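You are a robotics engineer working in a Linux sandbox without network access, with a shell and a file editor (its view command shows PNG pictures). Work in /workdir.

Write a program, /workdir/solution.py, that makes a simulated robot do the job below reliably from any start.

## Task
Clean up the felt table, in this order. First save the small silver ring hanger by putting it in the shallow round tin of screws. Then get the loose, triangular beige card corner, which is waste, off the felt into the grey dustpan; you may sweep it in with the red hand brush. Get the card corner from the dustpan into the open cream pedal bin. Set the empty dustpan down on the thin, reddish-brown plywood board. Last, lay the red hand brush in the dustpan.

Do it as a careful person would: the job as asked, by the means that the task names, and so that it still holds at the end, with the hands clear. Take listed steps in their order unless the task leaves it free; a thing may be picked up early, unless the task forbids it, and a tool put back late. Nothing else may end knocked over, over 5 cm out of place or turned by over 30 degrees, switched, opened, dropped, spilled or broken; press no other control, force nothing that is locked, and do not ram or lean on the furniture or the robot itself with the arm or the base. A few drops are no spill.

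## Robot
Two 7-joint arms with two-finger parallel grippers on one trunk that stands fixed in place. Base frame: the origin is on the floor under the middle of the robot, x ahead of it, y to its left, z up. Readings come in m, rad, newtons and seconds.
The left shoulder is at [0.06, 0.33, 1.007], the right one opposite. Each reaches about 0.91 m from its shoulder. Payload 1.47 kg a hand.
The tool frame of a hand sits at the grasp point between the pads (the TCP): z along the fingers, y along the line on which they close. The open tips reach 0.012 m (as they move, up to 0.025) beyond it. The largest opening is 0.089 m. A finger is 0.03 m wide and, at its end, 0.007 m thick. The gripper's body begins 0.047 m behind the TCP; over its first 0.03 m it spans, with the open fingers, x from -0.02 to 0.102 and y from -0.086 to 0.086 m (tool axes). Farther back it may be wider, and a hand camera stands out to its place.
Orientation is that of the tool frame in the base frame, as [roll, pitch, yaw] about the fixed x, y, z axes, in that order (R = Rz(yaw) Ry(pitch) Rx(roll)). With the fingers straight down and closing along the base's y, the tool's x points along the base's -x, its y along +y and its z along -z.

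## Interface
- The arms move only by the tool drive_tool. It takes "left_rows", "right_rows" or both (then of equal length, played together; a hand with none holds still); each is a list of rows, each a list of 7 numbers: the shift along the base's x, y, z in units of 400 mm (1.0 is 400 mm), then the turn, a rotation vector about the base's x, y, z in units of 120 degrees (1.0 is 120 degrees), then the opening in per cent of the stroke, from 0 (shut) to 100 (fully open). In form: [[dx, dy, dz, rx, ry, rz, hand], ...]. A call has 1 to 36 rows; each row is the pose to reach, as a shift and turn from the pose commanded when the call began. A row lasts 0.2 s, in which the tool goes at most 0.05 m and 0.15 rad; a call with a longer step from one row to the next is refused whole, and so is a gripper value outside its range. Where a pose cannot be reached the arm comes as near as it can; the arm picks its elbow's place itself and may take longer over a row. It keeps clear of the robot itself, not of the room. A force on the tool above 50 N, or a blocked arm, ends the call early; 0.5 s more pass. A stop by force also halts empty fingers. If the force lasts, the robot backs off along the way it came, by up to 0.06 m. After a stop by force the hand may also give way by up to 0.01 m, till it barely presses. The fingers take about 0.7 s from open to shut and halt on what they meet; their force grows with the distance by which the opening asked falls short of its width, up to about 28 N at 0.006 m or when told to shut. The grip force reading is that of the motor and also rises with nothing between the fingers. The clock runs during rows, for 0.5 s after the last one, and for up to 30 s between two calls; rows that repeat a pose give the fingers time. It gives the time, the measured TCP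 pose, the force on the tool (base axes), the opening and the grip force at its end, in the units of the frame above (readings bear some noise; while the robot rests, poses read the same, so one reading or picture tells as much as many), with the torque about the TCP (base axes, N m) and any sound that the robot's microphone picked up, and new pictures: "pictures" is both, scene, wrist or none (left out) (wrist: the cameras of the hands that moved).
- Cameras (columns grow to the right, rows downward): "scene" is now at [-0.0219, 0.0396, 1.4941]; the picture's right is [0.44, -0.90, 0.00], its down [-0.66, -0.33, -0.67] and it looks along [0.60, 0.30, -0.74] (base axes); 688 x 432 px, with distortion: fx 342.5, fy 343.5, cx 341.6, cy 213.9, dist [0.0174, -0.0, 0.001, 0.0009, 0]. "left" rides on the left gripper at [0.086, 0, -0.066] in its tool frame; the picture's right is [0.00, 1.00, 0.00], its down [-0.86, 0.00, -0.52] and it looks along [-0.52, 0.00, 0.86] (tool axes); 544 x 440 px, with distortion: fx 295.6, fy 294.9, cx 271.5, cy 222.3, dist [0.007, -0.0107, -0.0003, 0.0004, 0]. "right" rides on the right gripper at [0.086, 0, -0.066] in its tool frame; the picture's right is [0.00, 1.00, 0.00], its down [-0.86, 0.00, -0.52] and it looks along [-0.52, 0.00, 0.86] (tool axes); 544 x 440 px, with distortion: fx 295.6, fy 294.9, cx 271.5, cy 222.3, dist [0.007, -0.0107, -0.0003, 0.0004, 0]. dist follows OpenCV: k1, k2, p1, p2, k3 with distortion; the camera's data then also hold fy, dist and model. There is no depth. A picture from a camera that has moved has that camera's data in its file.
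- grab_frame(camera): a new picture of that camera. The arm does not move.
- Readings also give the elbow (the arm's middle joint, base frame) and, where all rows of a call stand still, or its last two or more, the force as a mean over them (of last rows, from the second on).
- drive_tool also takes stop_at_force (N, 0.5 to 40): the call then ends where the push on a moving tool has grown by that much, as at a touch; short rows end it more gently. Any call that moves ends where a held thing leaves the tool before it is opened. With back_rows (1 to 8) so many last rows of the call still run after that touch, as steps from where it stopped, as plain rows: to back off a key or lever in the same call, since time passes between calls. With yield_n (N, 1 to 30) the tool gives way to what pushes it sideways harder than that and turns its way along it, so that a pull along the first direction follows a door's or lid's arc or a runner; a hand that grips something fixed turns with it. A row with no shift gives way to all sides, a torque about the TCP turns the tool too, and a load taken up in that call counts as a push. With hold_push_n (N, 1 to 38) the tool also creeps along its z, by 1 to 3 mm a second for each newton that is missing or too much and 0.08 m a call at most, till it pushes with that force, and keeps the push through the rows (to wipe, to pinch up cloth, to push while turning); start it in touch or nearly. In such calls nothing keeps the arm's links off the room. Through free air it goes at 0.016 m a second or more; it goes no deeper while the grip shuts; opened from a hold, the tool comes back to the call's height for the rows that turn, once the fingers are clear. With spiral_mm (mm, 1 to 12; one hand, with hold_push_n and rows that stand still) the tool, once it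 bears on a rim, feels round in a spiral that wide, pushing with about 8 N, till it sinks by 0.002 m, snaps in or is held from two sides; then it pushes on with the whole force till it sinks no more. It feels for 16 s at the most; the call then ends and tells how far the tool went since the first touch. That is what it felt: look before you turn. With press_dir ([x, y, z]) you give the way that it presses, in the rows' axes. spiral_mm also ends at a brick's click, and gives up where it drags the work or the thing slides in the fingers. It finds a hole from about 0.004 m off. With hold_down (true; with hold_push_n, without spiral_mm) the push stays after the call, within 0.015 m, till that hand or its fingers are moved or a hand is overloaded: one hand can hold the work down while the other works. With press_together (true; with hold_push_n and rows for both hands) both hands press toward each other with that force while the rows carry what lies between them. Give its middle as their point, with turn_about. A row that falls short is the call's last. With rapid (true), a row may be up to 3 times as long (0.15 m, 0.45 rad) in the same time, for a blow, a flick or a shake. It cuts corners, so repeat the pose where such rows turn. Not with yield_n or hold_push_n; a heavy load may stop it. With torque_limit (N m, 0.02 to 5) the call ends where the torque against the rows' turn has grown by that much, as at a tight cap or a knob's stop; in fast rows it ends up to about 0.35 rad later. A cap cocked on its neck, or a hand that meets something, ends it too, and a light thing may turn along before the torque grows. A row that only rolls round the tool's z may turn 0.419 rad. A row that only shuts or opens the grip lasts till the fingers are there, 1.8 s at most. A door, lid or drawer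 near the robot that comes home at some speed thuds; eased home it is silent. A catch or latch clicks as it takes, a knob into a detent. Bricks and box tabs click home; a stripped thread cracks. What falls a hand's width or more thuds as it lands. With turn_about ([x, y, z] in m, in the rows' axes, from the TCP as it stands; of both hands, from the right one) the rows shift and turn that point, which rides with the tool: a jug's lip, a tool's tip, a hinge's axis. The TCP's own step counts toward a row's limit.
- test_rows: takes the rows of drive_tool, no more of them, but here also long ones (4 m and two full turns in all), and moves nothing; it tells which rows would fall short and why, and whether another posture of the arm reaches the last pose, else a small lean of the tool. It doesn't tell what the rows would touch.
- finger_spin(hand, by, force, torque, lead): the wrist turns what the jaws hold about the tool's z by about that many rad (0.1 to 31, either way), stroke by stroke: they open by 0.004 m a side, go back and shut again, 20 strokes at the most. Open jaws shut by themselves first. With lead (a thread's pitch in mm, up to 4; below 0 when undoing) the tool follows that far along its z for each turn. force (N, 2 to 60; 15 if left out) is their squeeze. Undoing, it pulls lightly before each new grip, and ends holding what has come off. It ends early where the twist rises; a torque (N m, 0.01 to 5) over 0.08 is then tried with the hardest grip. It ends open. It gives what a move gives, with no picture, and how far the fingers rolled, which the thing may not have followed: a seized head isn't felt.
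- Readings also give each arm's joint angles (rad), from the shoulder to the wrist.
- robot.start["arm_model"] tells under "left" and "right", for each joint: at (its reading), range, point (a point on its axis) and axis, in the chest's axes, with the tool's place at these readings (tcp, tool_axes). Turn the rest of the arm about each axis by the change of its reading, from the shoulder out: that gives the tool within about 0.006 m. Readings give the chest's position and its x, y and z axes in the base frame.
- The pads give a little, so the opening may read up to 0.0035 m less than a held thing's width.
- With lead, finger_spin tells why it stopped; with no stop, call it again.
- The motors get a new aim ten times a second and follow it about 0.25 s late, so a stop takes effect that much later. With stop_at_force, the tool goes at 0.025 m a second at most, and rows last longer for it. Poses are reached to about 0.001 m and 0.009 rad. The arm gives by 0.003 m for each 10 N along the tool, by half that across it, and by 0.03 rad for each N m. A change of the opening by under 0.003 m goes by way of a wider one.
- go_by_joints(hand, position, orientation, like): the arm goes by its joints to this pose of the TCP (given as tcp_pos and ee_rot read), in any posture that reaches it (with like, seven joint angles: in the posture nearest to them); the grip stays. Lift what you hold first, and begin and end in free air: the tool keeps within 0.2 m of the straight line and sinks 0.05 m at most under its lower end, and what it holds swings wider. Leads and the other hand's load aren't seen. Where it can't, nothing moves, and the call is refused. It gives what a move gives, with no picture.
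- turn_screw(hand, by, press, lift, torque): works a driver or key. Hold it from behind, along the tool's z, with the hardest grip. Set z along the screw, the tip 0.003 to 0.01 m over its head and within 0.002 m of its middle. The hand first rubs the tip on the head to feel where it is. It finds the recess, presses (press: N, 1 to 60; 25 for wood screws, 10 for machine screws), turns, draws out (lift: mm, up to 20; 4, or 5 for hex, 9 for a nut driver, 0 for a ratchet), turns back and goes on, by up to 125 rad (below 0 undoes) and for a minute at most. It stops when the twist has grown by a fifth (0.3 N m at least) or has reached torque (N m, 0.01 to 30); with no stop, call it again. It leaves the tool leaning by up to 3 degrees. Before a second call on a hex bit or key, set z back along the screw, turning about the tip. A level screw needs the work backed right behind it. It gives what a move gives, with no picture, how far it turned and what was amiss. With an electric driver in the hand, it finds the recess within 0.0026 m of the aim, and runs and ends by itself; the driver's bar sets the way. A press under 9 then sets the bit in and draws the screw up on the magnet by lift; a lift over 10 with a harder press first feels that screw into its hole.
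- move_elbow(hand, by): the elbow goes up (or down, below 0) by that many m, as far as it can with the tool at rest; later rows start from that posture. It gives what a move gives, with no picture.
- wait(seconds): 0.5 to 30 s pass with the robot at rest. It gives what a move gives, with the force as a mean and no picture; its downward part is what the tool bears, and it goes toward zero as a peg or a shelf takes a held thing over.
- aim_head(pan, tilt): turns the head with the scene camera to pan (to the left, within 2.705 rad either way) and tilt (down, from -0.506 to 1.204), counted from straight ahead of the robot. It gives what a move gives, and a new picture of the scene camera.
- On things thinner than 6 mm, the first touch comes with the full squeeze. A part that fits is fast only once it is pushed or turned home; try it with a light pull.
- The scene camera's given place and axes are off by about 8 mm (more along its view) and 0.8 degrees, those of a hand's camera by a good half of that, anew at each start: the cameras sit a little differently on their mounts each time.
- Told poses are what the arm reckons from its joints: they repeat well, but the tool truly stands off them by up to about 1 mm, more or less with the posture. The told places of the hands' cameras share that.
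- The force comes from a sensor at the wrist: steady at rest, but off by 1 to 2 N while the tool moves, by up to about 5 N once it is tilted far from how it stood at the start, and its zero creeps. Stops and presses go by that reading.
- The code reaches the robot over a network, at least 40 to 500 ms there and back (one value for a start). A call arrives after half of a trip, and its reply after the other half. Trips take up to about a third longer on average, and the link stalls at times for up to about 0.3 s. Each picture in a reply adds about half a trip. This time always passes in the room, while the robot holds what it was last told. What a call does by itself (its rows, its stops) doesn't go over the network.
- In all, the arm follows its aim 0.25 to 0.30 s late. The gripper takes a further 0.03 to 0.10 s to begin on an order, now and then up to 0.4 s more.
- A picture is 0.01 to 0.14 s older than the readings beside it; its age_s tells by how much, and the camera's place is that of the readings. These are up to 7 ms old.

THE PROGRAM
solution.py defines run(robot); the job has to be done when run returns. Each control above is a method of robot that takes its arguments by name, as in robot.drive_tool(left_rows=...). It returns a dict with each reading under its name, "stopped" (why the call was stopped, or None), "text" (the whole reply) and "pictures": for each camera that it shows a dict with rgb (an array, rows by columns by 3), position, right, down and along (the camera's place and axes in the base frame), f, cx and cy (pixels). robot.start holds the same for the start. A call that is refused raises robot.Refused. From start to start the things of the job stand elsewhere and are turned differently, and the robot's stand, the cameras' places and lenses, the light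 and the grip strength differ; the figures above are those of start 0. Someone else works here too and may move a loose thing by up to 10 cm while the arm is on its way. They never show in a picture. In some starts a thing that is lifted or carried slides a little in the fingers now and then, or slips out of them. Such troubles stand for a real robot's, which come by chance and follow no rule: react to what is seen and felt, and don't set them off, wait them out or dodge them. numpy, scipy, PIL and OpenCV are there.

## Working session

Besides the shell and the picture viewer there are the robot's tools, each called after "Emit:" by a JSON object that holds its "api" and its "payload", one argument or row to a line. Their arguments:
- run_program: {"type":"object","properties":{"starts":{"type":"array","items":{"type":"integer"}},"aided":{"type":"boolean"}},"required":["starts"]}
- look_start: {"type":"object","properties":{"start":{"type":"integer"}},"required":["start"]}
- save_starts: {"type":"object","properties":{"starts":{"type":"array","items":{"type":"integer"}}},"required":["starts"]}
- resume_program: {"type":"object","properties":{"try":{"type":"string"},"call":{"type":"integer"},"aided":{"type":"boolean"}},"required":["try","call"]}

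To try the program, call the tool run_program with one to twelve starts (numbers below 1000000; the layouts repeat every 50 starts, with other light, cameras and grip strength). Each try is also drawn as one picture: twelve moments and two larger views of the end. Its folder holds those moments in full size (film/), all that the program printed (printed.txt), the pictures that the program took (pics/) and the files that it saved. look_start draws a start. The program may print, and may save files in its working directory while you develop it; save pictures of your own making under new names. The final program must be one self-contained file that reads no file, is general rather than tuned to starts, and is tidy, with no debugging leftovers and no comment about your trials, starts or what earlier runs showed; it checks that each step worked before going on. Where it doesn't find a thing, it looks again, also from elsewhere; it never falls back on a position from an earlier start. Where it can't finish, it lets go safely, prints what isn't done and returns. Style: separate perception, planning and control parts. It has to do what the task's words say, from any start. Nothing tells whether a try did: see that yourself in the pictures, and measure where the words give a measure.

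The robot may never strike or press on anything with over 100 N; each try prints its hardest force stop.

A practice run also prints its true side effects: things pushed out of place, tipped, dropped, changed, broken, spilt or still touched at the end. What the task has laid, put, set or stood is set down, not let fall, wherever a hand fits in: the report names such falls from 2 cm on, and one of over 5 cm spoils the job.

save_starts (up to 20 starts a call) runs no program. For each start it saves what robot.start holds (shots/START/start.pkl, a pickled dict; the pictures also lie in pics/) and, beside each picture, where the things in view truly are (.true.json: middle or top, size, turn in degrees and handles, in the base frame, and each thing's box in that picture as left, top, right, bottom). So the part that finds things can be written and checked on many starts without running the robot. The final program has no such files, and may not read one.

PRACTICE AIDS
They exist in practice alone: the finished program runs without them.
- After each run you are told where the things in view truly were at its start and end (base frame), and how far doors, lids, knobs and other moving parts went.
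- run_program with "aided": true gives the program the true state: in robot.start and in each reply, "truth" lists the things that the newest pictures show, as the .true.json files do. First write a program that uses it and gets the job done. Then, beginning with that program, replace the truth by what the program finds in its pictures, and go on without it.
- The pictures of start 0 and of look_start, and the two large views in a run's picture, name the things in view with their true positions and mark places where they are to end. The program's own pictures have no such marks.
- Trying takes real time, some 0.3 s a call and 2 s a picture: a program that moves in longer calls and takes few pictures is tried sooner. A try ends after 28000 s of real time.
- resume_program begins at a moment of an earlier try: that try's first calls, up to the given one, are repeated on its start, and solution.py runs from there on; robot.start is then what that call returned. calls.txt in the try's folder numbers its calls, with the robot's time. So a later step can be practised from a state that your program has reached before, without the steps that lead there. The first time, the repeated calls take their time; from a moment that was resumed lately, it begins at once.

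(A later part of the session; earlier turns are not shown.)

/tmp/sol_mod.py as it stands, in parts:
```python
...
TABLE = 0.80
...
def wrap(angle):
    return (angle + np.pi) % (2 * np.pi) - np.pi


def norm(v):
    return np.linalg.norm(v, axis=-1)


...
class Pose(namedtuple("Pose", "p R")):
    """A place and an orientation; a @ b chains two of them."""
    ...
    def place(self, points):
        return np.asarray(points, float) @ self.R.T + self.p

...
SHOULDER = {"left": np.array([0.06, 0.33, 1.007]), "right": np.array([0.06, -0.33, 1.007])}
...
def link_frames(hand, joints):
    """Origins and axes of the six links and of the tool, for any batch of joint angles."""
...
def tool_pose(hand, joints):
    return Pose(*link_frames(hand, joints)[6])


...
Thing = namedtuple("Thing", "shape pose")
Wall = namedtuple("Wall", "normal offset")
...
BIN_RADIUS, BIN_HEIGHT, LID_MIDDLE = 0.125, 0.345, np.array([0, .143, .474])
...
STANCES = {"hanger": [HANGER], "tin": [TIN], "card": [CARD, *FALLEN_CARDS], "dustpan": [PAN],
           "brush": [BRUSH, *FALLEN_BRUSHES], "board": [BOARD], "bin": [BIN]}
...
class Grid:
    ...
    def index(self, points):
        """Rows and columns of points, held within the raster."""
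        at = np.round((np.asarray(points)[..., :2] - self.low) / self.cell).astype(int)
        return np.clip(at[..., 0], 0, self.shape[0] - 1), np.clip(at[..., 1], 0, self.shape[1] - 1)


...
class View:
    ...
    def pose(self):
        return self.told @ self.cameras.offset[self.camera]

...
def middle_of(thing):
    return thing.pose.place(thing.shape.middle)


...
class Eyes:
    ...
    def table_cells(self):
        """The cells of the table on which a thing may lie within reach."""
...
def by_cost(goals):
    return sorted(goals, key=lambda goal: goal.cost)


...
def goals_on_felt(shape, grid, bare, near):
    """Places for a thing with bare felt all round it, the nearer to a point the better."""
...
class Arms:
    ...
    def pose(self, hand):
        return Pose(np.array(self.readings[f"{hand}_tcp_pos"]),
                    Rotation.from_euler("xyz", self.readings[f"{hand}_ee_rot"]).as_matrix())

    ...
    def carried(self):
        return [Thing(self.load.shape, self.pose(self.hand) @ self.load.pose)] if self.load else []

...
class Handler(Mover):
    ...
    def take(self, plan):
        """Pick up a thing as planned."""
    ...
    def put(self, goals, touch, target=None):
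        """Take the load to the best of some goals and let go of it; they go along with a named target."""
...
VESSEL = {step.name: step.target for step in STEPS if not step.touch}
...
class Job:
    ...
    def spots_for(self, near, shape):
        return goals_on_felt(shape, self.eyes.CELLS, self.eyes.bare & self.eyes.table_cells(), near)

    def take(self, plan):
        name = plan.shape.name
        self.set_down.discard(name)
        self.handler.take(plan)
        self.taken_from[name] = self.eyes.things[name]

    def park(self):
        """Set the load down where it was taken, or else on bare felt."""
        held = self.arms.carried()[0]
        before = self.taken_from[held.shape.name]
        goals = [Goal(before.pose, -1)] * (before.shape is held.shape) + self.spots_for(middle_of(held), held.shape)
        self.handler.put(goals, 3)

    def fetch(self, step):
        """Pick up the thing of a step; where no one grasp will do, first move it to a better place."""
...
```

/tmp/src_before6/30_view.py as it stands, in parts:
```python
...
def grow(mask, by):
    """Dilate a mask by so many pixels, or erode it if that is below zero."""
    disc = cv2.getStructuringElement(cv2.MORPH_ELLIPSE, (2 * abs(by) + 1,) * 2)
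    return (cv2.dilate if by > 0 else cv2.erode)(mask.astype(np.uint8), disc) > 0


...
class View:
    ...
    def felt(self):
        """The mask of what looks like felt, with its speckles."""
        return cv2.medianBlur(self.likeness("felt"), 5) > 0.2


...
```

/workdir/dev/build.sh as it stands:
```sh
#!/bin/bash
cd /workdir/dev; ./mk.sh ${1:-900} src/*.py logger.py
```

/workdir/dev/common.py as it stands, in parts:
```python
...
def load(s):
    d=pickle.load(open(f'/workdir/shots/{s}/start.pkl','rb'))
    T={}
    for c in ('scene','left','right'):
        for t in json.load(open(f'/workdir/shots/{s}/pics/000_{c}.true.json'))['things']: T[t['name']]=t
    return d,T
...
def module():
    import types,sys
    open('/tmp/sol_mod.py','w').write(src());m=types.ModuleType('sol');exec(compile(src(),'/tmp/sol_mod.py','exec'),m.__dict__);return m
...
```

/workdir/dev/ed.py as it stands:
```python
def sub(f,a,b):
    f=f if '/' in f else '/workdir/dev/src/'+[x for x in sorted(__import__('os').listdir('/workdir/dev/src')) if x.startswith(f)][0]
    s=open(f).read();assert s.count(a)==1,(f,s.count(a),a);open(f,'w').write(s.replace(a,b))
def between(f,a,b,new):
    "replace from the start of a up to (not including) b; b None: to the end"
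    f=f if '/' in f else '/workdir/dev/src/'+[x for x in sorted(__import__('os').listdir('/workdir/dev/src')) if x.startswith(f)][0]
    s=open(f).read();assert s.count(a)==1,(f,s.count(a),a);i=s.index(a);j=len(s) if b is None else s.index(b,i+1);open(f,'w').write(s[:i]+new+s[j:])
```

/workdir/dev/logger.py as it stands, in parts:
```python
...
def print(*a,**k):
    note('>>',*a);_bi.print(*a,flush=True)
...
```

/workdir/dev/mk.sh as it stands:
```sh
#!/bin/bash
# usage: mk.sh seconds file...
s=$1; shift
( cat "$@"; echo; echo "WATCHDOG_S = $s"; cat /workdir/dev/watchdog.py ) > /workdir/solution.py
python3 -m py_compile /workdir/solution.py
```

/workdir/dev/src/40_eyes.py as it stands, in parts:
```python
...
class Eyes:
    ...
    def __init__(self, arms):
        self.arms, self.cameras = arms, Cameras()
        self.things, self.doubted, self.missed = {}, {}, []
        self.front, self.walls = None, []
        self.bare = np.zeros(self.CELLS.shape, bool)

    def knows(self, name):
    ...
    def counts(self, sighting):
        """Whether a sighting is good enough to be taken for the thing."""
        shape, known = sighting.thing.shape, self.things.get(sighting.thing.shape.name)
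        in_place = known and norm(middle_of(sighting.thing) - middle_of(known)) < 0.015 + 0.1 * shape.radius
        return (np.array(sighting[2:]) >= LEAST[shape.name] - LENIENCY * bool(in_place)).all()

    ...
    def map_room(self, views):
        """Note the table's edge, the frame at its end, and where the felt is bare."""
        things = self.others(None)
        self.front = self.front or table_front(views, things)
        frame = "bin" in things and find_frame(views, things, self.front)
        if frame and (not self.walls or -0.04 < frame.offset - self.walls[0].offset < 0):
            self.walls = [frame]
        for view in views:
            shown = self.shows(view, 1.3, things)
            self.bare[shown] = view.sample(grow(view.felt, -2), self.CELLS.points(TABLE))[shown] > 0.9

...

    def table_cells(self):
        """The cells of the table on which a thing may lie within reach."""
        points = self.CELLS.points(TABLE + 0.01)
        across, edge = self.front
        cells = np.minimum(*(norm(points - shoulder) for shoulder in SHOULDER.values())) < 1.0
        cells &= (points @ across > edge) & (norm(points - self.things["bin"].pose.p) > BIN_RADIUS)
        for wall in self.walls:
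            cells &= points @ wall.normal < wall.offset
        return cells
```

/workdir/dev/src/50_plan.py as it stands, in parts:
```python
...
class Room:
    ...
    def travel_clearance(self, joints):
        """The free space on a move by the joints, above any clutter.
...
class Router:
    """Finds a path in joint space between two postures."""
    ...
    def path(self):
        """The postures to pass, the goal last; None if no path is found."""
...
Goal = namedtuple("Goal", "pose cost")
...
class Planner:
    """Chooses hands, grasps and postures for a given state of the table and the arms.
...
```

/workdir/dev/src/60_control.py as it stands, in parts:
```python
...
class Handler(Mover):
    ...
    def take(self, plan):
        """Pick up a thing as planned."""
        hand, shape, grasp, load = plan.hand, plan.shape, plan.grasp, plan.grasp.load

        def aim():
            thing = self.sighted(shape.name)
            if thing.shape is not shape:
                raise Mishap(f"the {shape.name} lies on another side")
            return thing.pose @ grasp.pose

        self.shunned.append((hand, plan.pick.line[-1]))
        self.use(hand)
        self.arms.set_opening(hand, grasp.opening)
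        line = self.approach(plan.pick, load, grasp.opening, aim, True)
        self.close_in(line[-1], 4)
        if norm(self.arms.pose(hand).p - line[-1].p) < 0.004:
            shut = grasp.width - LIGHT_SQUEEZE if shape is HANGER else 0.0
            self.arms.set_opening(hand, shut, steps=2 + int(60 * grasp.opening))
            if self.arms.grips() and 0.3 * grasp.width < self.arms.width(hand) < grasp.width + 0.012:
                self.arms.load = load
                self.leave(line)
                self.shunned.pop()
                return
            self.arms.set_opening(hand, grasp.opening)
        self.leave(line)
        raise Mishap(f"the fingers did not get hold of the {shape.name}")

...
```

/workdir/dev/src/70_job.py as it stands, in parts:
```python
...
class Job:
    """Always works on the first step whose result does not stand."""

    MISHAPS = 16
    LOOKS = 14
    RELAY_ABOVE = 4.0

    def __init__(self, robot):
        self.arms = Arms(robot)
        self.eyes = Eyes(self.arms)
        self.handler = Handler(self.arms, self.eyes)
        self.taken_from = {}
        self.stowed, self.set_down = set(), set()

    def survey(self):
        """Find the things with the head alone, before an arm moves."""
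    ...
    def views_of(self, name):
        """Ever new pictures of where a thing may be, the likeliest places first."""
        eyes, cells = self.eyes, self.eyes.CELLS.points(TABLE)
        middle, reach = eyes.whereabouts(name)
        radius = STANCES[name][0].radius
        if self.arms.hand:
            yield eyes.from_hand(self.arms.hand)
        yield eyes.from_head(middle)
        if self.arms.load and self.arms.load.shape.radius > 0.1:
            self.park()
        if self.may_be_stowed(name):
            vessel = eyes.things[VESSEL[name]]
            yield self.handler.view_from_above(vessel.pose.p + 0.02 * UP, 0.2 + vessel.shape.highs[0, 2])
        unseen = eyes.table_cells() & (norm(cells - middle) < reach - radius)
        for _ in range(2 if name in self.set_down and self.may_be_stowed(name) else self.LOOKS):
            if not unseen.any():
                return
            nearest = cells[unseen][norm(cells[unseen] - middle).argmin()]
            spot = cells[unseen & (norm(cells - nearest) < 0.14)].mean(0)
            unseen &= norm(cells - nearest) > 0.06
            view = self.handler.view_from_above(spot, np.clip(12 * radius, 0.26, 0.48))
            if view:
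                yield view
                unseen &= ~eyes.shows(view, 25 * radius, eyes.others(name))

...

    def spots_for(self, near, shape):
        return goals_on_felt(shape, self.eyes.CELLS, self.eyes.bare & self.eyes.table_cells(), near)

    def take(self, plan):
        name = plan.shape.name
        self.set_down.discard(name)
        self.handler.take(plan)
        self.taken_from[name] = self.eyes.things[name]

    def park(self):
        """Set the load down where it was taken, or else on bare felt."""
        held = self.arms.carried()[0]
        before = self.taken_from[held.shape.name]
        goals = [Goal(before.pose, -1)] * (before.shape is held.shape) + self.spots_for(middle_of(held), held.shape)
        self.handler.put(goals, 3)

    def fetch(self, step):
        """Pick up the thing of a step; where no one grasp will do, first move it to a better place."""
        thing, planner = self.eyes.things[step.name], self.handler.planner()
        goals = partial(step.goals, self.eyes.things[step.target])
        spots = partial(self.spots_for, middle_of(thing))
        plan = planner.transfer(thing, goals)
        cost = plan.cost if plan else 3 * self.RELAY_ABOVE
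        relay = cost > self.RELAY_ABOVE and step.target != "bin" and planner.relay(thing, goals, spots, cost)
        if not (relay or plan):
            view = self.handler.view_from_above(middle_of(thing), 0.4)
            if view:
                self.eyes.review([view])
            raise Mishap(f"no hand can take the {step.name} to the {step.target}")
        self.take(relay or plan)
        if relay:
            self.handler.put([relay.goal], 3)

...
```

```bash
cd /workdir/dev; grep -n "route\|>>\|=====\|transfer" ../runs/023_start25/log.txt | head -40; cat > /tmp/rrt.py <<'E'
import sys,time;sys.path.insert(0,'/workdir/dev')
from common import *
np.set_printoptions(precision=2,suppress=True,linewidth=200)
S=module()
f,k=sys.argv[1].split(':');d=pickle.load(open('/workdir/dev/routes/%s.pkl'%f,'rb'))[int(k)]
things={n_:S.Thing(S.STANCES[n_][i],S.Pose(p,R)) for n_,(i,p,R) in d['things'].items()}
pl=S.Planner(things,[S.Wall(*w) for w in d['walls']],d['front'],d['joints']);h=d['hand']
room=pl.room(h,d['width'],None);start=d['joints'][h]
print('lid',things['bin'].pose.place(S.LID_MIDDLE),'elbow',S.link_frames(h,start)[2][0])
for m in (0.03,0.015,0.0075):
  r=S.Router(room,start,d['goal'],m,[],np.random.default_rng(0))
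  t=time.time();p=r.path();print(m,time.time()-t,p and len(p))
  if p:
    for q in p: print('   ',q,S.link_frames(h,q)[2][0],S.tool_pose(h,q).p,room.travel_clearance(q[None])*100)
E
OMP_NUM_THREADS=1 timeout 100 python3 /tmp/rrt.py 023_start25:1
```

```text
14:  transfer left c1.6 g0.0 x0.01 lean 0 roll 0 0.4s
15:===== take hanger None
22:  route None 0.03 [0.005 0.071] 1.1s
23:  route None 0.015 [0.005 0.071] 1.7s
24:  route None 0.0075 [0.005 0.071] 2.0s
25:>> Trying again: no free way for the arm.
26:  transfer left c1.7 g0.0 x0.01 lean 0 roll 0 0.4s
27:===== take hanger None
29:  route None 0.03 [0.005 0.071] 2.1s
30:  route None 0.015 [0.005 0.071] 3.4s
31:  route None 0.0075 [0.005 0.071] 3.1s
32:>> Trying again: no free way for the arm.
33:  transfer left c2.2 g0.0 x0.01 lean 0 roll 0 0.6s
34:===== take hanger None
36:  route None 0.03 [0.005 0.071] 1.4s
37:  route None 0.015 [0.005 0.071] 2.1s
38:  route None 0.0075 [0.005 0.071] 2.7s
39:>> Trying again: no free way for the arm.
40:  transfer left c2.4 g0.0 x0.01 lean 0 roll 0 0.8s
41:===== take hanger None
43:  route None 0.03 [0.005 0.071] 1.4s
44:  route None 0.015 [0.005 0.071] 2.3s
45:  route 4 0.0075 [0.005 0.071] 2.2s
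69:===== put hanger tin
80:===== look hanger None
85:  transfer right c1.1 g0.0 x-0.00 lean 15 roll 0 1.3s
86:===== take card None
98:  route 3 0.03 [0.08  0.077] 0.2s
101:  route 3 0.03 [0.08  0.077] 0.2s
104:  route 3 0.03 [0.045 0.077] 0.2s
106:  route 2 0.03 [0.08  0.077] 0.3s
117:===== put card dustpan
118:  route 2 0.03 [0.041 0.067] 0.8s
133:===== look card None
136:  transfer left c0.8 g0.0 x-0.00 lean 15 roll 0 2.5s
137:===== take card None
143:  route 2 0.03 [0.055 0.06 ] 0.1s
156:===== put card bin
157:  route 2 0.03 [0.067 0.052] 0.2s
160:  route 2 0.03 [0.052 0.052] 0.1s
lid [0.14 0.53 1.27] elbow [-0.    0.4   1.29]
0.03 4.931143283843994 None
0.015 5.011023759841919 None
0.0075 2.810720443725586 4
    [ 0.04 -0.14  1.28  1.71 -0.33  2.72 -1.85] [0.03 0.28 1.3 ] [0.13 0.16 1.21] [2.72]
    [ 0.65  0.29  0.09  1.96 -0.3   1.91 -2.5 ] [0.16 0.25 1.27] [0.32 0.19 0.93] [3.91]
    [ 1.42  0.11 -0.57  1.7   0.5   2.12 -1.99] [0.1  0.26 1.29] [0.17 0.01 1.09] [1.49]
    [ 1.63  0.78 -1.79  2.15  0.79  1.31 -0.5 ] [0.1  0.13 1.22] [0.49 0.28 0.94] [7.1]
```

```bash
cd /workdir/dev; grep -n "def grow" -A10 src/30_view.py; grep -n "class Grid" -A22 src/*.py; python3 - <<'E'
from ed import *
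sub('40','''        in_place = known and norm(middle_of(sighting.thing) - middle_of(known)) < 0.015 + 0.1 * shape.radius
''','''        in_place = (known and norm(middle_of(sighting.thing) - middle_of(known)) < 0.015 + 0.1 * shape.radius
                    and abs(wrap(sighting.thing.pose.yaw - known.pose.yaw)) * shape.radius < 0.07)
''')
sub('40','''        self.bare = np.zeros(self.CELLS.shape, bool)
''','''        self.seen, self.bare = np.zeros((2, *self.CELLS.shape), bool)
''')
sub('40','''            self.bare[shown] = view''','''            self.seen |= shown
            self.bare[shown] = view''')
between('40','''    def table_cells(self):''',None,'''    def table_cells(self, margin=0.0):
        """The cells of the table on which a thing may lie within reach, a margin off the bin and the frame."""
        points = self.CELLS.points(TABLE + 0.01)
        across, edge = self.front
        cells = np.minimum(*(norm(points - shoulder) for shoulder in SHOULDER.values())) < 1.0
        cells &= (points @ across > edge) & (norm(points - self.things["bin"].pose.p) > BIN_RADIUS + margin / 2)
        for wall in self.walls:
            cells &= points @ wall.normal < wall.offset - margin
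        return cells

    def blind_spots(self):
        """The larger patches of the table that no picture has shown yet."""
        return grow(grow(self.table_cells() & ~self.seen, -1), 1)
''')
sub('70','''            nearest = cells[unseen][norm(cells[unseen] - middle).argmin()]
            spot = cells[unseen & (norm(cells - nearest) < 0.14)].mean(0)
''','''            blind = unseen & eyes.blind_spots()
            likely = cells[blind if blind.any() else unseen]
            nearest = likely[norm(likely - middle).argmin()]
            spot = likely[norm(likely - nearest) < 0.14].mean(0)
''')
sub('70','''        self.set_down.discard(name)
        self.handler.take(plan)
''','''        if name in VESSEL:
            self.set_down.discard(name)
        self.handler.take(plan)
        self.set_down.discard(name)
''')
between('70','''    def spots_for(self''','''    def take(self''','''    def spots_for(self, near, shape):
        return goals_on_felt(shape, self.eyes.CELLS, self.eyes.bare & self.eyes.table_cells(self.HAND_ROOM), near)

''')
between('70','''    def park(self):''','''    def fetch(self''','''    def park(self):
        """Set the load down where it was taken or, if that is a tight place, rather on bare felt."""
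        held = self.arms.carried()[0]
        before = self.taken_from[held.shape.name]
        roomy = self.eyes.CELLS.points(TABLE)[self.eyes.table_cells(1.5 * self.HAND_ROOM)]
        tight = norm(roomy - middle_of(before))[:2].min() > 0.02
        goals = [Goal(before.pose, 2.0 if tight else -1.0)] * (before.shape is held.shape)
        self.handler.put(by_cost(goals + self.spots_for(middle_of(held), held.shape)), 3)

''')
sub('70','''        tight = norm(roomy - middle_of(before))[:2].min() > 0.02''','''        tight = norm((roomy - middle_of(before))[:, :2]).min() > 0.02''')
sub('70','''    RELAY_ABOVE = 4.0
''','''    RELAY_ABOVE = 4.0
    HAND_ROOM = 0.1
''')
sub('60','''grasp.width + 0.012:''','''grasp.width + 0.016:''')
E
./build.sh 1200
```

```text
31:def grow(mask, by):
32-    """Dilate a mask by so many pixels, or erode it if that is below zero."""
33-    disc = cv2.getStructuringElement(cv2.MORPH_ELLIPSE, (2 * abs(by) + 1,) * 2)
34-    return (cv2.dilate if by > 0 else cv2.erode)(mask.astype(np.uint8), disc) > 0
35-
36-
37-ANY = (-9, -8, 8, 9)
38-# For each colour, the bounds (none, full, full, none) on brightness, red, yellow and red less yellow.
39-COLOURS = {
40-    "felt": ((-9, -8, .25, .5), (-.16, -.1, .06, .12), (-.3, -.2, .07, .14), ANY),
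41-    "dark": ((-9, -8, .3, .6), (-.2, -.12, .1, .18), (-.3, -.2, .15, .25), ANY),
src/30_view.py:6:class Grid:
src/30_view.py-7-    """A raster laid over a level plane; rows run along x and columns along y."""
src/30_view.py-8-
src/30_view.py-9-    def __init__(self, low, high, cell):
src/30_view.py-10-        self.low, self.cell = np.array(low[:2], float), cell
src/30_view.py-11-        self.shape = tuple(np.ceil((np.array(high[:2]) - self.low) / cell).astype(int))
src/30_view.py-12-
src/30_view.py-13-    def points(self, z):
src/30_view.py-14-        x, y = (self.low[k] + self.cell * np.arange(self.shape[k]) for k in (0, 1))
src/30_view.py-15-        return np.stack(np.broadcast_arrays(x[:, None], y[None, :], z), -1)
src/30_view.py-16-
src/30_view.py-17-    def point(self, row, col, z):
src/30_view.py-18-        return np.stack(np.broadcast_arrays(self.low[0] + self.cell * np.asarray(row),
src/30_view.py-19-                                            self.low[1] + self.cell * np.asarray(col), z), -1)
src/30_view.py-20-
src/30_view.py-21-    def index(self, points):
src/30_view.py-22-        """Rows and columns of points, held within the raster."""
src/30_view.py-23-        at = np.round((np.asarray(points)[..., :2] - self.low) / self.cell).astype(int)
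src/30_view.py-24-        return np.clip(at[..., 0], 0, self.shape[0] - 1), np.clip(at[..., 1], 0, self.shape[1] - 1)
src/30_view.py-25-
src/30_view.py-26-
src/30_view.py-27-def blur(image, sigma):
src/30_view.py-28-    return cv2.GaussianBlur(np.asarray(image, np.float32), (0, 0), sigma)
```

```bash
cd /workdir/dev; python3 - <<'E'
from ed import *
sub('70','''        roomy = self.eyes.CELLS.points(TABLE)[self.eyes.table_cells(1.5 * self.HAND_ROOM)]
        tight = norm((roomy - middle_of(before))[:, :2]).min() > 0.02
        goals = [Goal(before.pose, 2.0 if tight else -1.0)] * (before.shape is held.shape)
''','''        roomy = self.eyes.table_cells(1.5 * self.HAND_ROOM)[self.eyes.CELLS.index(middle_of(before))]
        goals = [Goal(before.pose, -1.0 if roomy else 2.0)] * (before.shape is held.shape)
''')
E
./build.sh 1200
```

```text
(no output)
```

Emit:
{"api": "run_program", "payload": {
  "starts": [26,32,33,34,35,36,37,38,39],
  "aided": true
}}

```text
start 26: the program ran to its end; ended at 210 s after 132 calls; force stops 0; side effects: none; picture: runs/024_start26/film.png
truly, at the start (base frame, m): picture hanger middle [0.489, 0.38, 0.807], turned 0.0 degrees; screw tin middle [0.482, -0.033, 0.807], turned -19.0 degrees; card corner middle [0.382, -0.156, 0.813], turned -48.0 degrees; dustpan middle [0.37, 0.288, 0.832], turned -90.0 degrees; pedal bin middle [0.387, 0.668, 0.972], turned -102.0 degrees; plywood backing board middle [0.788, 0.427, 0.802], turned -12.0 degrees; hand brush middle [0.766, 0.733, 0.839], turned -23.0 degrees
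truly, at the end (base frame, m): picture hanger middle [0.49, -0.032, 0.813], turned -30.0 degrees; screw tin middle [0.482, -0.033, 0.807], turned -19.0 degrees; dustpan middle [0.788, 0.424, 0.836], turned 168.0 degrees; pedal bin middle [0.387, 0.668, 0.972], turned -102.0 degrees; plywood backing board middle [0.788, 0.427, 0.802], turned -12.0 degrees; hand brush middle [0.7, 0.416, 0.847], turned 48.0 degrees; pedal bin lid middle [0.532, 0.637, 1.274], turned to 94.0 degrees (shut 0.0, open 94.0); pedal middle [0.24, 0.699, 0.839], turned to -0.0 degrees (shut 0.0, open 6.0)
truly, parts that move: pedal bin lid turns from 0 (shut) to 94 (open) degrees: 94 at the start, 94 to 94 on the way, 94 at the end; pedal turns from 0 (shut) to 6 (open) degrees: -0 at the start, -0 to -0 on the way, -0 at the end; stapler base turns from 170 (shut) to 0 (open) degrees: 0.2 at the start, 0.2 to 0.2 on the way, 0.2 at the end; stapler handle turns from 0 (shut) to 8 (open) degrees: -0 at the start, -0 to -0 on the way, -0 at the end
The table is cleaned up.

start 32: the program ran to its end; ended at 204 s after 123 calls; force stops 0; side effects: none; picture: runs/024_start32/film.png
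truly, at the start (base frame, m): picture hanger middle [0.489, 0.28, 0.807], turned 0.0 degrees; screw tin middle [0.538, -0.153, 0.807], turned -5.0 degrees; card corner middle [0.42, -0.038, 0.813], turned -28.0 degrees; dustpan middle [0.37, 0.188, 0.832], turned -90.0 degrees; pedal bin middle [0.3, 0.507, 0.972], turned -2.0 degrees; plywood backing board middle [0.764, 0.288, 0.802], turned 78.0 degrees; hand brush middle [0.908, 0.598, 0.839], turned 160.0 degrees; pedal bin lid middle [0.304, 0.655, 1.274], turned to 94.0 degrees (shut 0.0, open 94.0)
truly, at the end (base frame, m): picture hanger middle [0.536, -0.147, 0.813], turned 57.0 degrees; screw tin middle [0.538, -0.153, 0.807], turned -5.0 degrees; dustpan middle [0.758, 0.287, 0.836], turned 79.0 degrees; pedal bin middle [0.3, 0.507, 0.972], turned -2.0 degrees; plywood backing board middle [0.764, 0.288, 0.802], turned 78.0 degrees; hand brush middle [0.779, 0.316, 0.847], turned 126.0 degrees; pedal bin lid middle [0.304, 0.655, 1.274], turned to 94.0 degrees (shut 0.0, open 94.0); pedal middle [0.296, 0.357, 0.839], turned to -0.0 degrees (shut 0.0, open 6.0)
truly, parts that move: pedal bin lid turns from 0 (shut) to 94 (open) degrees: 94 at the start, 94 to 94 on the way, 94 at the end; pedal turns from 0 (shut) to 6 (open) degrees: -0 at the start, -0 to -0 on the way, -0 at the end; stapler base turns from 170 (shut) to 0 (open) degrees: 0.2 at the start, 0.2 to 0.2 on the way, 0.2 at the end; stapler handle turns from 0 (shut) to 8 (open) degrees: -0 at the start, -0 to -0 on the way, -0 at the end
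The table is cleaned up.

start 33: the program ran to its end; ended at 220 s after 126 calls; force stops 0; side effects: none; picture: runs/024_start33/film.png
truly, at the start (base frame, m): picture hanger middle [0.489, 0.38, 0.807], turned 0.0 degrees; screw tin middle [0.484, 0.007, 0.807], turned 22.0 degrees; card corner middle [0.403, -0.223, 0.813], turned 44.0 degrees; dustpan middle [0.37, 0.288, 0.832], turned -90.0 degrees; pedal bin middle [0.311, 0.668, 0.972], turned -26.0 degrees; plywood backing board middle [0.7, 0.35, 0.802], turned -90.0 degrees; hand brush middle [0.804, 0.658, 0.839], turned -23.0 degrees
truly, at the end (base frame, m): picture hanger middle [0.484, 0.01, 0.811], turned -31.0 degrees; screw tin middle [0.484, 0.007, 0.807], turned 22.0 degrees; dustpan middle [0.699, 0.349, 0.836], turned 90.0 degrees; pedal bin middle [0.311, 0.668, 0.972], turned -26.0 degrees; plywood backing board middle [0.7, 0.35, 0.802], turned -90.0 degrees; hand brush middle [0.666, 0.384, 0.846], turned 30.0 degrees; pedal bin lid middle [0.376, 0.801, 1.274], turned to 94.0 degrees (shut 0.0, open 94.0); pedal middle [0.245, 0.533, 0.839], turned to -0.0 degrees (shut 0.0, open 6.0)
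truly, parts that move: pedal turns from 0 (shut) to 6 (open) degrees: -0 at the start, -0 to -0 on the way, -0 at the end; stapler base turns from 170 (shut) to 0 (open) degrees: 0.2 at the start, 0.2 to 0.2 on the way, 0.2 at the end; pedal bin lid turns from 0 (shut) to 94 (open) degrees: 94 at the start, 94 to 94 on the way, 94 at the end; stapler handle turns from 0 (shut) to 8 (open) degrees: -0 at the start, -0 to -0 on the way, -0 at the end
The table is cleaned up.

start 34: the program ran to its end; ended at 225 s after 146 calls; force stops 0; side effects: none; picture: runs/024_start34/film.png
truly, at the start (base frame, m): picture hanger middle [0.489, 0.23, 0.807], turned 0.0 degrees; screw tin middle [0.568, -0.129, 0.807], turned -1.0 degrees; card corner middle [0.271, -0.335, 0.813], turned -100.0 degrees; dustpan middle [0.37, 0.138, 0.832], turned -90.0 degrees; pedal bin middle [0.33, 0.537, 0.972], turned -100.0 degrees; plywood backing board middle [0.768, 0.22, 0.802], turned -11.0 degrees; hand brush middle [0.748, 0.519, 0.839], turned -6.0 degrees; pedal bin lid middle [0.476, 0.51, 1.274], turned to 94.0 degrees (shut 0.0, open 94.0)
truly, at the end (base frame, m): picture hanger middle [0.568, -0.124, 0.813], turned -50.0 degrees; screw tin middle [0.568, -0.129, 0.807], turned -1.0 degrees; dustpan middle [0.765, 0.221, 0.836], turned 170.0 degrees; pedal bin middle [0.33, 0.537, 0.972], turned -100.0 degrees; plywood backing board middle [0.768, 0.22, 0.802], turned -11.0 degrees; hand brush middle [0.692, 0.265, 0.847], turned -70.0 degrees; pedal bin lid middle [0.476, 0.51, 1.274], turned to 94.0 degrees (shut 0.0, open 94.0); pedal middle [0.182, 0.564, 0.839], turned to -0.0 degrees (shut 0.0, open 6.0)
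truly, parts that move: pedal bin lid turns from 0 (shut) to 94 (open) degrees: 94 at the start, 94 to 94 on the way, 94 at the end; pedal turns from 0 (shut) to 6 (open) degrees: -0 at the start, -0 to -0 on the way, -0 at the end; stapler base turns from 170 (shut) to 0 (open) degrees: 0.2 at the start, 0.2 to 0.2 on the way, 0.2 at the end; stapler handle turns from 0 (shut) to 8 (open) degrees: -0 at the start, -0 to -0 on the way, -0 at the end
The table is cleaned up.

start 35: the program ran to its end; ended at 246 s after 165 calls; force stops 0; side effects: none; picture: runs/024_start35/film.png
truly, at the start (base frame, m): picture hanger middle [0.489, 0.38, 0.807], turned 0.0 degrees; screw tin middle [0.562, 0.139, 0.807], turned 17.0 degrees; card corner middle [0.434, -0.118, 0.813], turned -95.0 degrees; dustpan middle [0.37, 0.288, 0.832], turned -90.0 degrees; pedal bin middle [0.387, 0.656, 0.972], turned 31.0 degrees; plywood backing board middle [0.872, 0.393, 0.802], turned -2.0 degrees; hand brush middle [0.87, 0.688, 0.839], turned -68.0 degrees
truly, at the end (base frame, m): picture hanger middle [0.569, 0.138, 0.813], turned -41.0 degrees; screw tin middle [0.562, 0.139, 0.807], turned 17.0 degrees; dustpan middle [0.868, 0.392, 0.836], turned 179.0 degrees; pedal bin middle [0.387, 0.656, 0.972], turned 31.0 degrees; plywood backing board middle [0.872, 0.393, 0.802], turned -2.0 degrees; hand brush middle [0.927, 0.703, 0.818], turned -51.0 degrees; garden painting middle [0.744, 0.908, 1.222], turned 0.0 degrees; pedal middle [0.464, 0.527, 0.839], turned to -0.0 degrees (shut 0.0, open 6.0); red abstract painting middle [1.218, 0.497, 1.049], turned -87.0 degrees
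truly, parts that move: pedal turns from 0 (shut) to 6 (open) degrees: -0 at the start, -0 to -0 on the way, -0 at the end; stapler base turns from 170 (shut) to 0 (open) degrees: 0.2 at the start, 0.2 to 0.2 on the way, 0.2 at the end; stapler handle turns from 0 (shut) to 8 (open) degrees: -0 at the start, -0 to -0 on the way, -0 at the end; pedal bin lid turns from 0 (shut) to 94 (open) degrees: 94 at the start, 94 to 94 on the way, 94 at the end
Trying again: something has moved.
Trying again: the fingers did not get hold of the brush.
Trying again: the brush lies on another side.
relay brush direct 12.0 None 0s
Trying again: no hand can take the brush to the dustpan.
relay brush direct 12.0 None 0s
Trying again: no hand can take the brush to the dustpan.
relay brush direct 12.0 None 0s
Trying again: no hand can take the brush to the dustpan.
relay brush direct 12.0 None 0s
Trying again: no hand can take the brush to the dustpan.
relay brush direct 12.0 None 0s
Trying again: no hand can take the brush to the dustpan.
relay brush direct 12.0 None 0s
Trying again: no hand can take the brush to the dustpan.
relay brush direct 12.0 None 0s
Trying again: no hand can take the brush to the dustpan.
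relay brush direct 12.0 None 0s
Trying again: no hand can take the brush to the dustpan.
relay brush direct 12.0 None 0s
Trying again: no hand can take the brush to the dustpan.
relay brush direct 12.0 None 0s
Trying again: no hand can take the brush to the dustpan.
relay brush direct 12.0 None 0s
Trying again: no hand can take the brush to the dustpan.
relay brush direct 12.0 None 0s
Trying again: no hand can take the brush to the dustpan.
relay brush direct 12.0 None 0s
Trying again: no hand can take the brush to the dustpan.
relay brush direct 12.0 None 0s
Trying again: no hand can take the brush to the dustpan.
Stopping: too much has gone wrong.
Not done: lay the brush in the dustpan.

start 36: the program ran to its end; ended at 244 s after 159 calls; force stops 0; side effects: none; picture: runs/024_start36/film.png
truly, at the start (base frame, m): picture hanger middle [0.489, 0.28, 0.807], turned 0.0 degrees; screw tin middle [0.528, -0.104, 0.807], turned 122.0 degrees; card corner middle [0.281, -0.294, 0.813], turned -170.0 degrees; dustpan middle [0.37, 0.188, 0.832], turned -90.0 degrees; pedal bin middle [0.337, 0.59, 0.972], turned 8.0 degrees; plywood backing board middle [0.7, 0.25, 0.802], turned -90.0 degrees; hand brush middle [0.705, 0.605, 0.839], turned -2.0 degrees
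truly, at the end (base frame, m): picture hanger middle [0.529, -0.102, 0.811], turned -34.0 degrees; screw tin middle [0.528, -0.104, 0.807], turned 122.0 degrees; dustpan middle [0.701, 0.253, 0.836], turned 90.0 degrees; pedal bin middle [0.337, 0.59, 0.972], turned 8.0 degrees; plywood backing board middle [0.7, 0.25, 0.802], turned -90.0 degrees; hand brush middle [0.685, 0.27, 0.846], turned 46.0 degrees; pedal bin lid middle [0.316, 0.736, 1.274], turned to 94.0 degrees (shut 0.0, open 94.0); pedal middle [0.358, 0.442, 0.839], turned to -0.0 degrees (shut 0.0, open 6.0)
truly, parts that move: pedal turns from 0 (shut) to 6 (open) degrees: -0 at the start, -0 to -0 on the way, -0 at the end; stapler base turns from 170 (shut) to 0 (open) degrees: 0.2 at the start, 0.2 to 0.2 on the way, 0.2 at the end; stapler handle turns from 0 (shut) to 8 (open) degrees: -0 at the start, -0 to -0 on the way, -0 at the end; pedal bin lid turns from 0 (shut) to 94 (open) degrees: 94 at the start, 94 to 94 on the way, 94 at the end
Trying again: the way down is not free.
Trying again: the way down is not free.
The table is cleaned up.

start 37: the program ran to its end; ended at 216 s after 138 calls; force stops 0; side effects: none; picture: runs/024_start37/film.png
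truly, at the start (base frame, m): picture hanger middle [0.539, 0.43, 0.807], turned 0.0 degrees; screw tin middle [0.528, 0.02, 0.807], turned -25.0 degrees; card corner middle [0.283, 0.077, 0.813], turned 21.0 degrees; dustpan middle [0.42, 0.338, 0.832], turned -90.0 degrees; pedal bin middle [0.331, 0.695, 0.972], turned 94.0 degrees; plywood backing board middle [0.819, 0.429, 0.802], turned 170.0 degrees; hand brush middle [0.71, 0.747, 0.839], turned 18.0 degrees; pedal bin lid middle [0.183, 0.685, 1.274], turned to 94.0 degrees (shut 0.0, open 94.0)
truly, at the end (base frame, m): picture hanger middle [0.532, 0.024, 0.813], turned -68.0 degrees; screw tin middle [0.528, 0.02, 0.807], turned -25.0 degrees; dustpan middle [0.819, 0.427, 0.836], turned 171.0 degrees; pedal bin middle [0.331, 0.695, 0.972], turned 94.0 degrees; plywood backing board middle [0.819, 0.429, 0.802], turned 171.0 degrees; hand brush middle [0.745, 0.472, 0.847], turned -69.0 degrees; pedal bin lid middle [0.183, 0.685, 1.274], turned to 94.0 degrees (shut 0.0, open 94.0)
truly, parts that move: pedal bin lid turns from 0 (shut) to 94 (open) degrees: 94 at the start, 94 to 94 on the way, 94 at the end; pedal turns from 0 (shut) to 6 (open) degrees: -0 at the start, -0 to -0 on the way, -0 at the end; stapler base turns from 170 (shut) to 0 (open) degrees: 0.2 at the start, 0.2 to 0.2 on the way, 0.2 at the end; stapler handle turns from 0 (shut) to 8 (open) degrees: -0 at the start, -0 to -0 on the way, -0 at the end
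The table is cleaned up.

start 38: the program ran to its end; ended at 229 s after 143 calls; force stops 0; side effects: none; picture: runs/024_start38/film.png
truly, at the start (base frame, m): picture hanger middle [0.539, 0.33, 0.807], turned 0.0 degrees; screw tin middle [0.553, -0.041, 0.807], turned -136.0 degrees; card corner middle [0.27, -0.239, 0.813], turned 93.0 degrees; dustpan middle [0.42, 0.238, 0.832], turned -90.0 degrees; pedal bin middle [0.426, 0.592, 0.972], turned 62.0 degrees; plywood backing board middle [0.75, 0.3, 0.802], turned -90.0 degrees; hand brush middle [0.969, 0.616, 0.839], turned 180.0 degrees; pedal bin lid middle [0.295, 0.661, 1.274], turned to 94.0 degrees (shut 0.0, open 94.0)
truly, at the end (base frame, m): picture hanger middle [0.56, -0.045, 0.813], turned -62.0 degrees; screw tin middle [0.553, -0.041, 0.807], turned -136.0 degrees; dustpan middle [0.75, 0.297, 0.836], turned 90.0 degrees; pedal bin middle [0.426, 0.592, 0.972], turned 62.0 degrees; plywood backing board middle [0.75, 0.3, 0.802], turned -90.0 degrees; hand brush middle [0.797, 0.333, 0.846], turned 162.0 degrees; pedal bin lid middle [0.295, 0.661, 1.274], turned to 94.0 degrees (shut 0.0, open 94.0)
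truly, parts that move: pedal bin lid turns from 0 (shut) to 94 (open) degrees: 94 at the start, 94 to 94 on the way, 94 at the end; pedal turns from 0 (shut) to 6 (open) degrees: -0 at the start, -0 to -0 on the way, -0 at the end; stapler base turns from 170 (shut) to 0 (open) degrees: 0.2 at the start, 0.2 to 0.2 on the way, 0.2 at the end; stapler handle turns from 0 (shut) to 8 (open) degrees: -0 at the start, -0 to -0 on the way, -0 at the end
Trying again: the way down is not free.
Trying again: something has moved.
The table is cleaned up.

start 39: the program ran to its end; ended at 232 s after 127 calls; force stops 0; side effects: none; picture: runs/024_start39/film.png
truly, at the start (base frame, m): picture hanger middle [0.489, 0.23, 0.807], turned 0.0 degrees; screw tin middle [0.511, -0.162, 0.807], turned 19.0 degrees; card corner middle [0.372, -0.32, 0.813], turned -83.0 degrees; dustpan middle [0.37, 0.138, 0.832], turned -90.0 degrees; pedal bin middle [0.327, 0.518, 0.972], turned -86.0 degrees; plywood backing board middle [0.735, 0.238, 0.802], turned 178.0 degrees; hand brush middle [0.768, 0.466, 0.839], turned -11.0 degrees; pedal bin lid middle [0.475, 0.528, 1.274], turned to 94.0 degrees (shut 0.0, open 94.0)
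truly, at the end (base frame, m): picture hanger middle [0.514, -0.16, 0.811], turned -37.0 degrees; screw tin middle [0.511, -0.162, 0.807], turned 19.0 degrees; dustpan middle [0.731, 0.238, 0.836], turned 179.0 degrees; pedal bin middle [0.327, 0.518, 0.972], turned -86.0 degrees; plywood backing board middle [0.735, 0.238, 0.802], turned 178.0 degrees; hand brush middle [0.68, 0.192, 0.847], turned 74.0 degrees; pedal bin lid middle [0.475, 0.528, 1.274], turned to 94.0 degrees (shut 0.0, open 94.0); pedal middle [0.177, 0.508, 0.839], turned to -0.0 degrees (shut 0.0, open 6.0)
truly, parts that move: pedal bin lid turns from 0 (shut) to 94 (open) degrees: 94 at the start, 94 to 94 on the way, 94 at the end; pedal turns from 0 (shut) to 6 (open) degrees: -0 at the start, -0 to -0 on the way, -0 at the end; stapler base turns from 170 (shut) to 0 (open) degrees: 0.2 at the start, 0.2 to 0.2 on the way, 0.2 at the end; stapler handle turns from 0 (shut) to 8 (open) degrees: -0 at the start, -0 to -0 on the way, -0 at the end
The table is cleaned up.
```

```bash
cd /workdir/dev; for s in 26 32 33 34 35 36 37 38 39; do python3 verdict.py 024_start$s; done; awk '/===== take brush/{f=1} f' ../runs/024_start35/log.txt | head -75 | cut -c1-220
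```

```text
024_start26 hang(7 4 z13 y-11 t50) card(-13 -44 z37 y179 t0) dust(1 -3 z36 y-180 t0) brus(84 26 z47 y-120 t1)
024_start32 hang(-3 6 z13 y62 t50) card(-31 6 z37 y88 t0) dust(-2 6 z36 y1 t0) brus(32 -15 z47 y47 t3)
024_start33 hang(1 3 z11 y-53 t2) card(-0 -45 z37 y-141 t0) dust(1 -1 z36 y-180 t0) brus(35 33 z46 y-60 t1)
024_start34 hang(-0 5 z13 y-49 t20) card(-4 -22 z37 y57 t0) dust(-3 0 z36 y-179 t0) brus(80 -31 z47 y120 t1)
024_start35 hang(6 -3 z13 y-58 t50) card(17 -10 z37 y-15 t0) dust(-4 -1 z36 y-179 t0) brus(-54 -312 z18 y130 t90)
024_start36 hang(1 -2 z11 y-156 t2) card(2 -13 z37 y-114 t0) dust(-3 1 z36 y-180 t0) brus(17 16 z46 y-44 t0)
024_start37 hang(2 5 z13 y-43 t17) card(15 16 z51 y93 t90) dust(-0 2 z36 y0 t0) brus(80 -33 z47 y120 t0)
024_start38 hang(-2 8 z13 y74 t50) card(-29 4 z37 y85 t0) dust(3 -0 z36 y-180 t0) brus(36 -47 z46 y72 t1)
024_start39 hang(3 1 z11 y-56 t2) card(-33 -21 z37 y119 t0) dust(4 0 z36 y1 t0) brus(50 47 z47 y-105 t1)
===== take brush None
103  169.3 drive l p[0.831 0.273 0.954] w0.0670 g0 F[-0.4  0.2 -0.2] 
104  170.8 go_by l p[0.858 0.413 0.934] w0.0673 g0 F[ 0.   0.  -0.4] 
105  173.0 go_by l p[0.862 0.54  0.934] w0.0673 g0 F[ 0.1 -0.1  0.2] 
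106  175.3 go_by l p[0.851 0.648 0.954] w0.0670 g0 F[ 0.  -0.3  0. ] 
107  177.6 go_by l p[0.836 0.723 0.983] w0.0670 g0 F[ 0.1 -0.1  0.2] 
108    0.0 grab_ left
  find brush 5/-1
109  180.5 drive l p[0.802 0.697 0.894] w0.0673 g0 F[0.2 0.  0.4] 
110    0.0 grab_ left
  find brush 2/-1
111  185.1 drive l p[0.846 0.715 0.869] w0.0673 g0 F[ 0.2 -0.1  0.3] 
112  188.3 drive l p[0.846 0.715 0.869] w0.0000 g22 F[0.  0.3 0. ]  [brush (0.927, 0.703, 0.818, -51.0, 90) rel[0.062 0.008 0.074]]
113  189.8 drive l p[0.846 0.715 0.869] w0.0673 g0 F[0.2 0.2 0.1] 
114  192.5 drive l p[0.846 0.715 0.983] w0.0673 g0 F[-0.1 -0.2 -0.1] 
>> Trying again: the fingers did not get hold of the brush.
  transfer left c3.8 g0.8 x-0.04 lean 60 roll -60 1.2s
===== take brush None
115  194.0 drive l p[0.846 0.715 0.983] w0.0673 g0 F[ 0.   0.2 -0.1] 
116  195.3 go_by l p[0.854 0.696 0.979] w0.0673 g0 F[-0.3 -0.3  0.3] 
117  197.4 go_by l p[0.875 0.657 0.984] w0.0673 g0 F[ 0.4 -0.2  0.3] 
118    0.0 grab_ left
  find brush** 43/-2
119  199.2 drive l p[0.875 0.655 0.983] w0.0673 g0 F[0.  0.1 0.2] 
>> Trying again: the brush lies on another side.
  transfer None 0.3s
  transfer None 0.1s
>> relay brush direct 12.0 None 0s
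  vantage [0.925 0.698 0.818] 0.4 left 0.1s
120  201.0 drive l p[0.875 0.656 0.983] w0.0889 g0 F[-0.1  0.   0.1] 
  route 2 0.03 [0.053 0.045] 0.1s
121  202.6 go_by l p[0.85  0.671 1.016] w0.0889 g0 F[0.2 0.2 0.4] 
122  204.3 go_by l p[0.833 0.661 1.039] w0.0889 g0 F[0.2 0.1 0.1] 
123  205.8 go_by l p[0.823 0.628 1.063] w0.0889 g0 F[-0.1  0.1  0.3] 
124  207.2 go_by l p[0.807 0.617 1.072] w0.0889 g0 F[-0.2  0.  -0.1] 
125  208.7 go_by l p[0.794 0.604 1.081] w0.0889 g0 F[-0.1 -0.1 -0.2] 
126    0.0 grab_ left
>> Trying again: no hand can take the brush to the dustpan.
  transfer None 0.1s
  transfer None 0.1s
>> relay brush direct 12.0 None 0s
  vantage [0.926 0.701 0.818] 0.4 left 0.1s
127  210.5 drive l p[0.794 0.604 1.081] w0.0889 g0 F[-0.1 -0.2  0.1] 
128  211.5 go_by l p[0.795 0.607 1.081] w0.0889 g0 F[-0.2  0.1  0. ] 
129    0.0 grab_ left
>> Trying again: no hand can take the brush to the dustpan.
  transfer None 0.1s
  transfer None 0.2s
>> relay brush direct 12.0 None 0s
  vantage [0.925 0.702 0.818] 0.4 left 0.2s
130  213.4 drive l p[0.794 0.607 1.081] w0.0889 g0 F[-0.1 -0.1  0.1] 
131  214.3 go_by l p[0.794 0.607 1.081] w0.0889 g0 F[-0.1 -0.1  0.1] 
132    0.0 grab_ left
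>> Trying again: no hand can take the brush to the dustpan.
  transfer None 0.1s
  transfer None 0.1s
>> relay brush direct 12.0 None 0s
  vantage [0.925 0.702 0.818] 0.4 left 0.1s
133  216.2 drive l p[0.794 0.607 1.081] w0.0889 g0 F[-0.3  0.   0. ] 
134  217.2 go_by l p[0.794 0.608 1.081] w0.0889 g0 F[-0.1  0.1  0. ] 
135    0.0 grab_ left
>> Trying again: no hand can take the brush to the dustpan.
  transfer None 0.1s
  transfer None 0.1s
>> relay brush direct 12.0 None 0s
  vantage [0.924 0.703 0.818] 0.4 left 0.1s
136  218.9 drive l p[0.794 0.608 1.081] w0.0889 g0 F[0.  0.1 0.2] 
137  219.9 go_by l p[0.793 0.609 1.081] w0.0889 g0 F[0.  0.2 0.1] 
138    0.0 grab_ left
>> Trying again: no hand can take the brush to the dustpan.
  transfer None 0.1s
  transfer None 0.1s
>> relay brush direct 12.0 None 0s
  vantage [0.924 0.704 0.818] 0.4 left 0.1s
139  221.7 drive l p[0.793 0.609 1.081] w0.0889 g0 F[ 0.1 -0.1 -0.1] 
```

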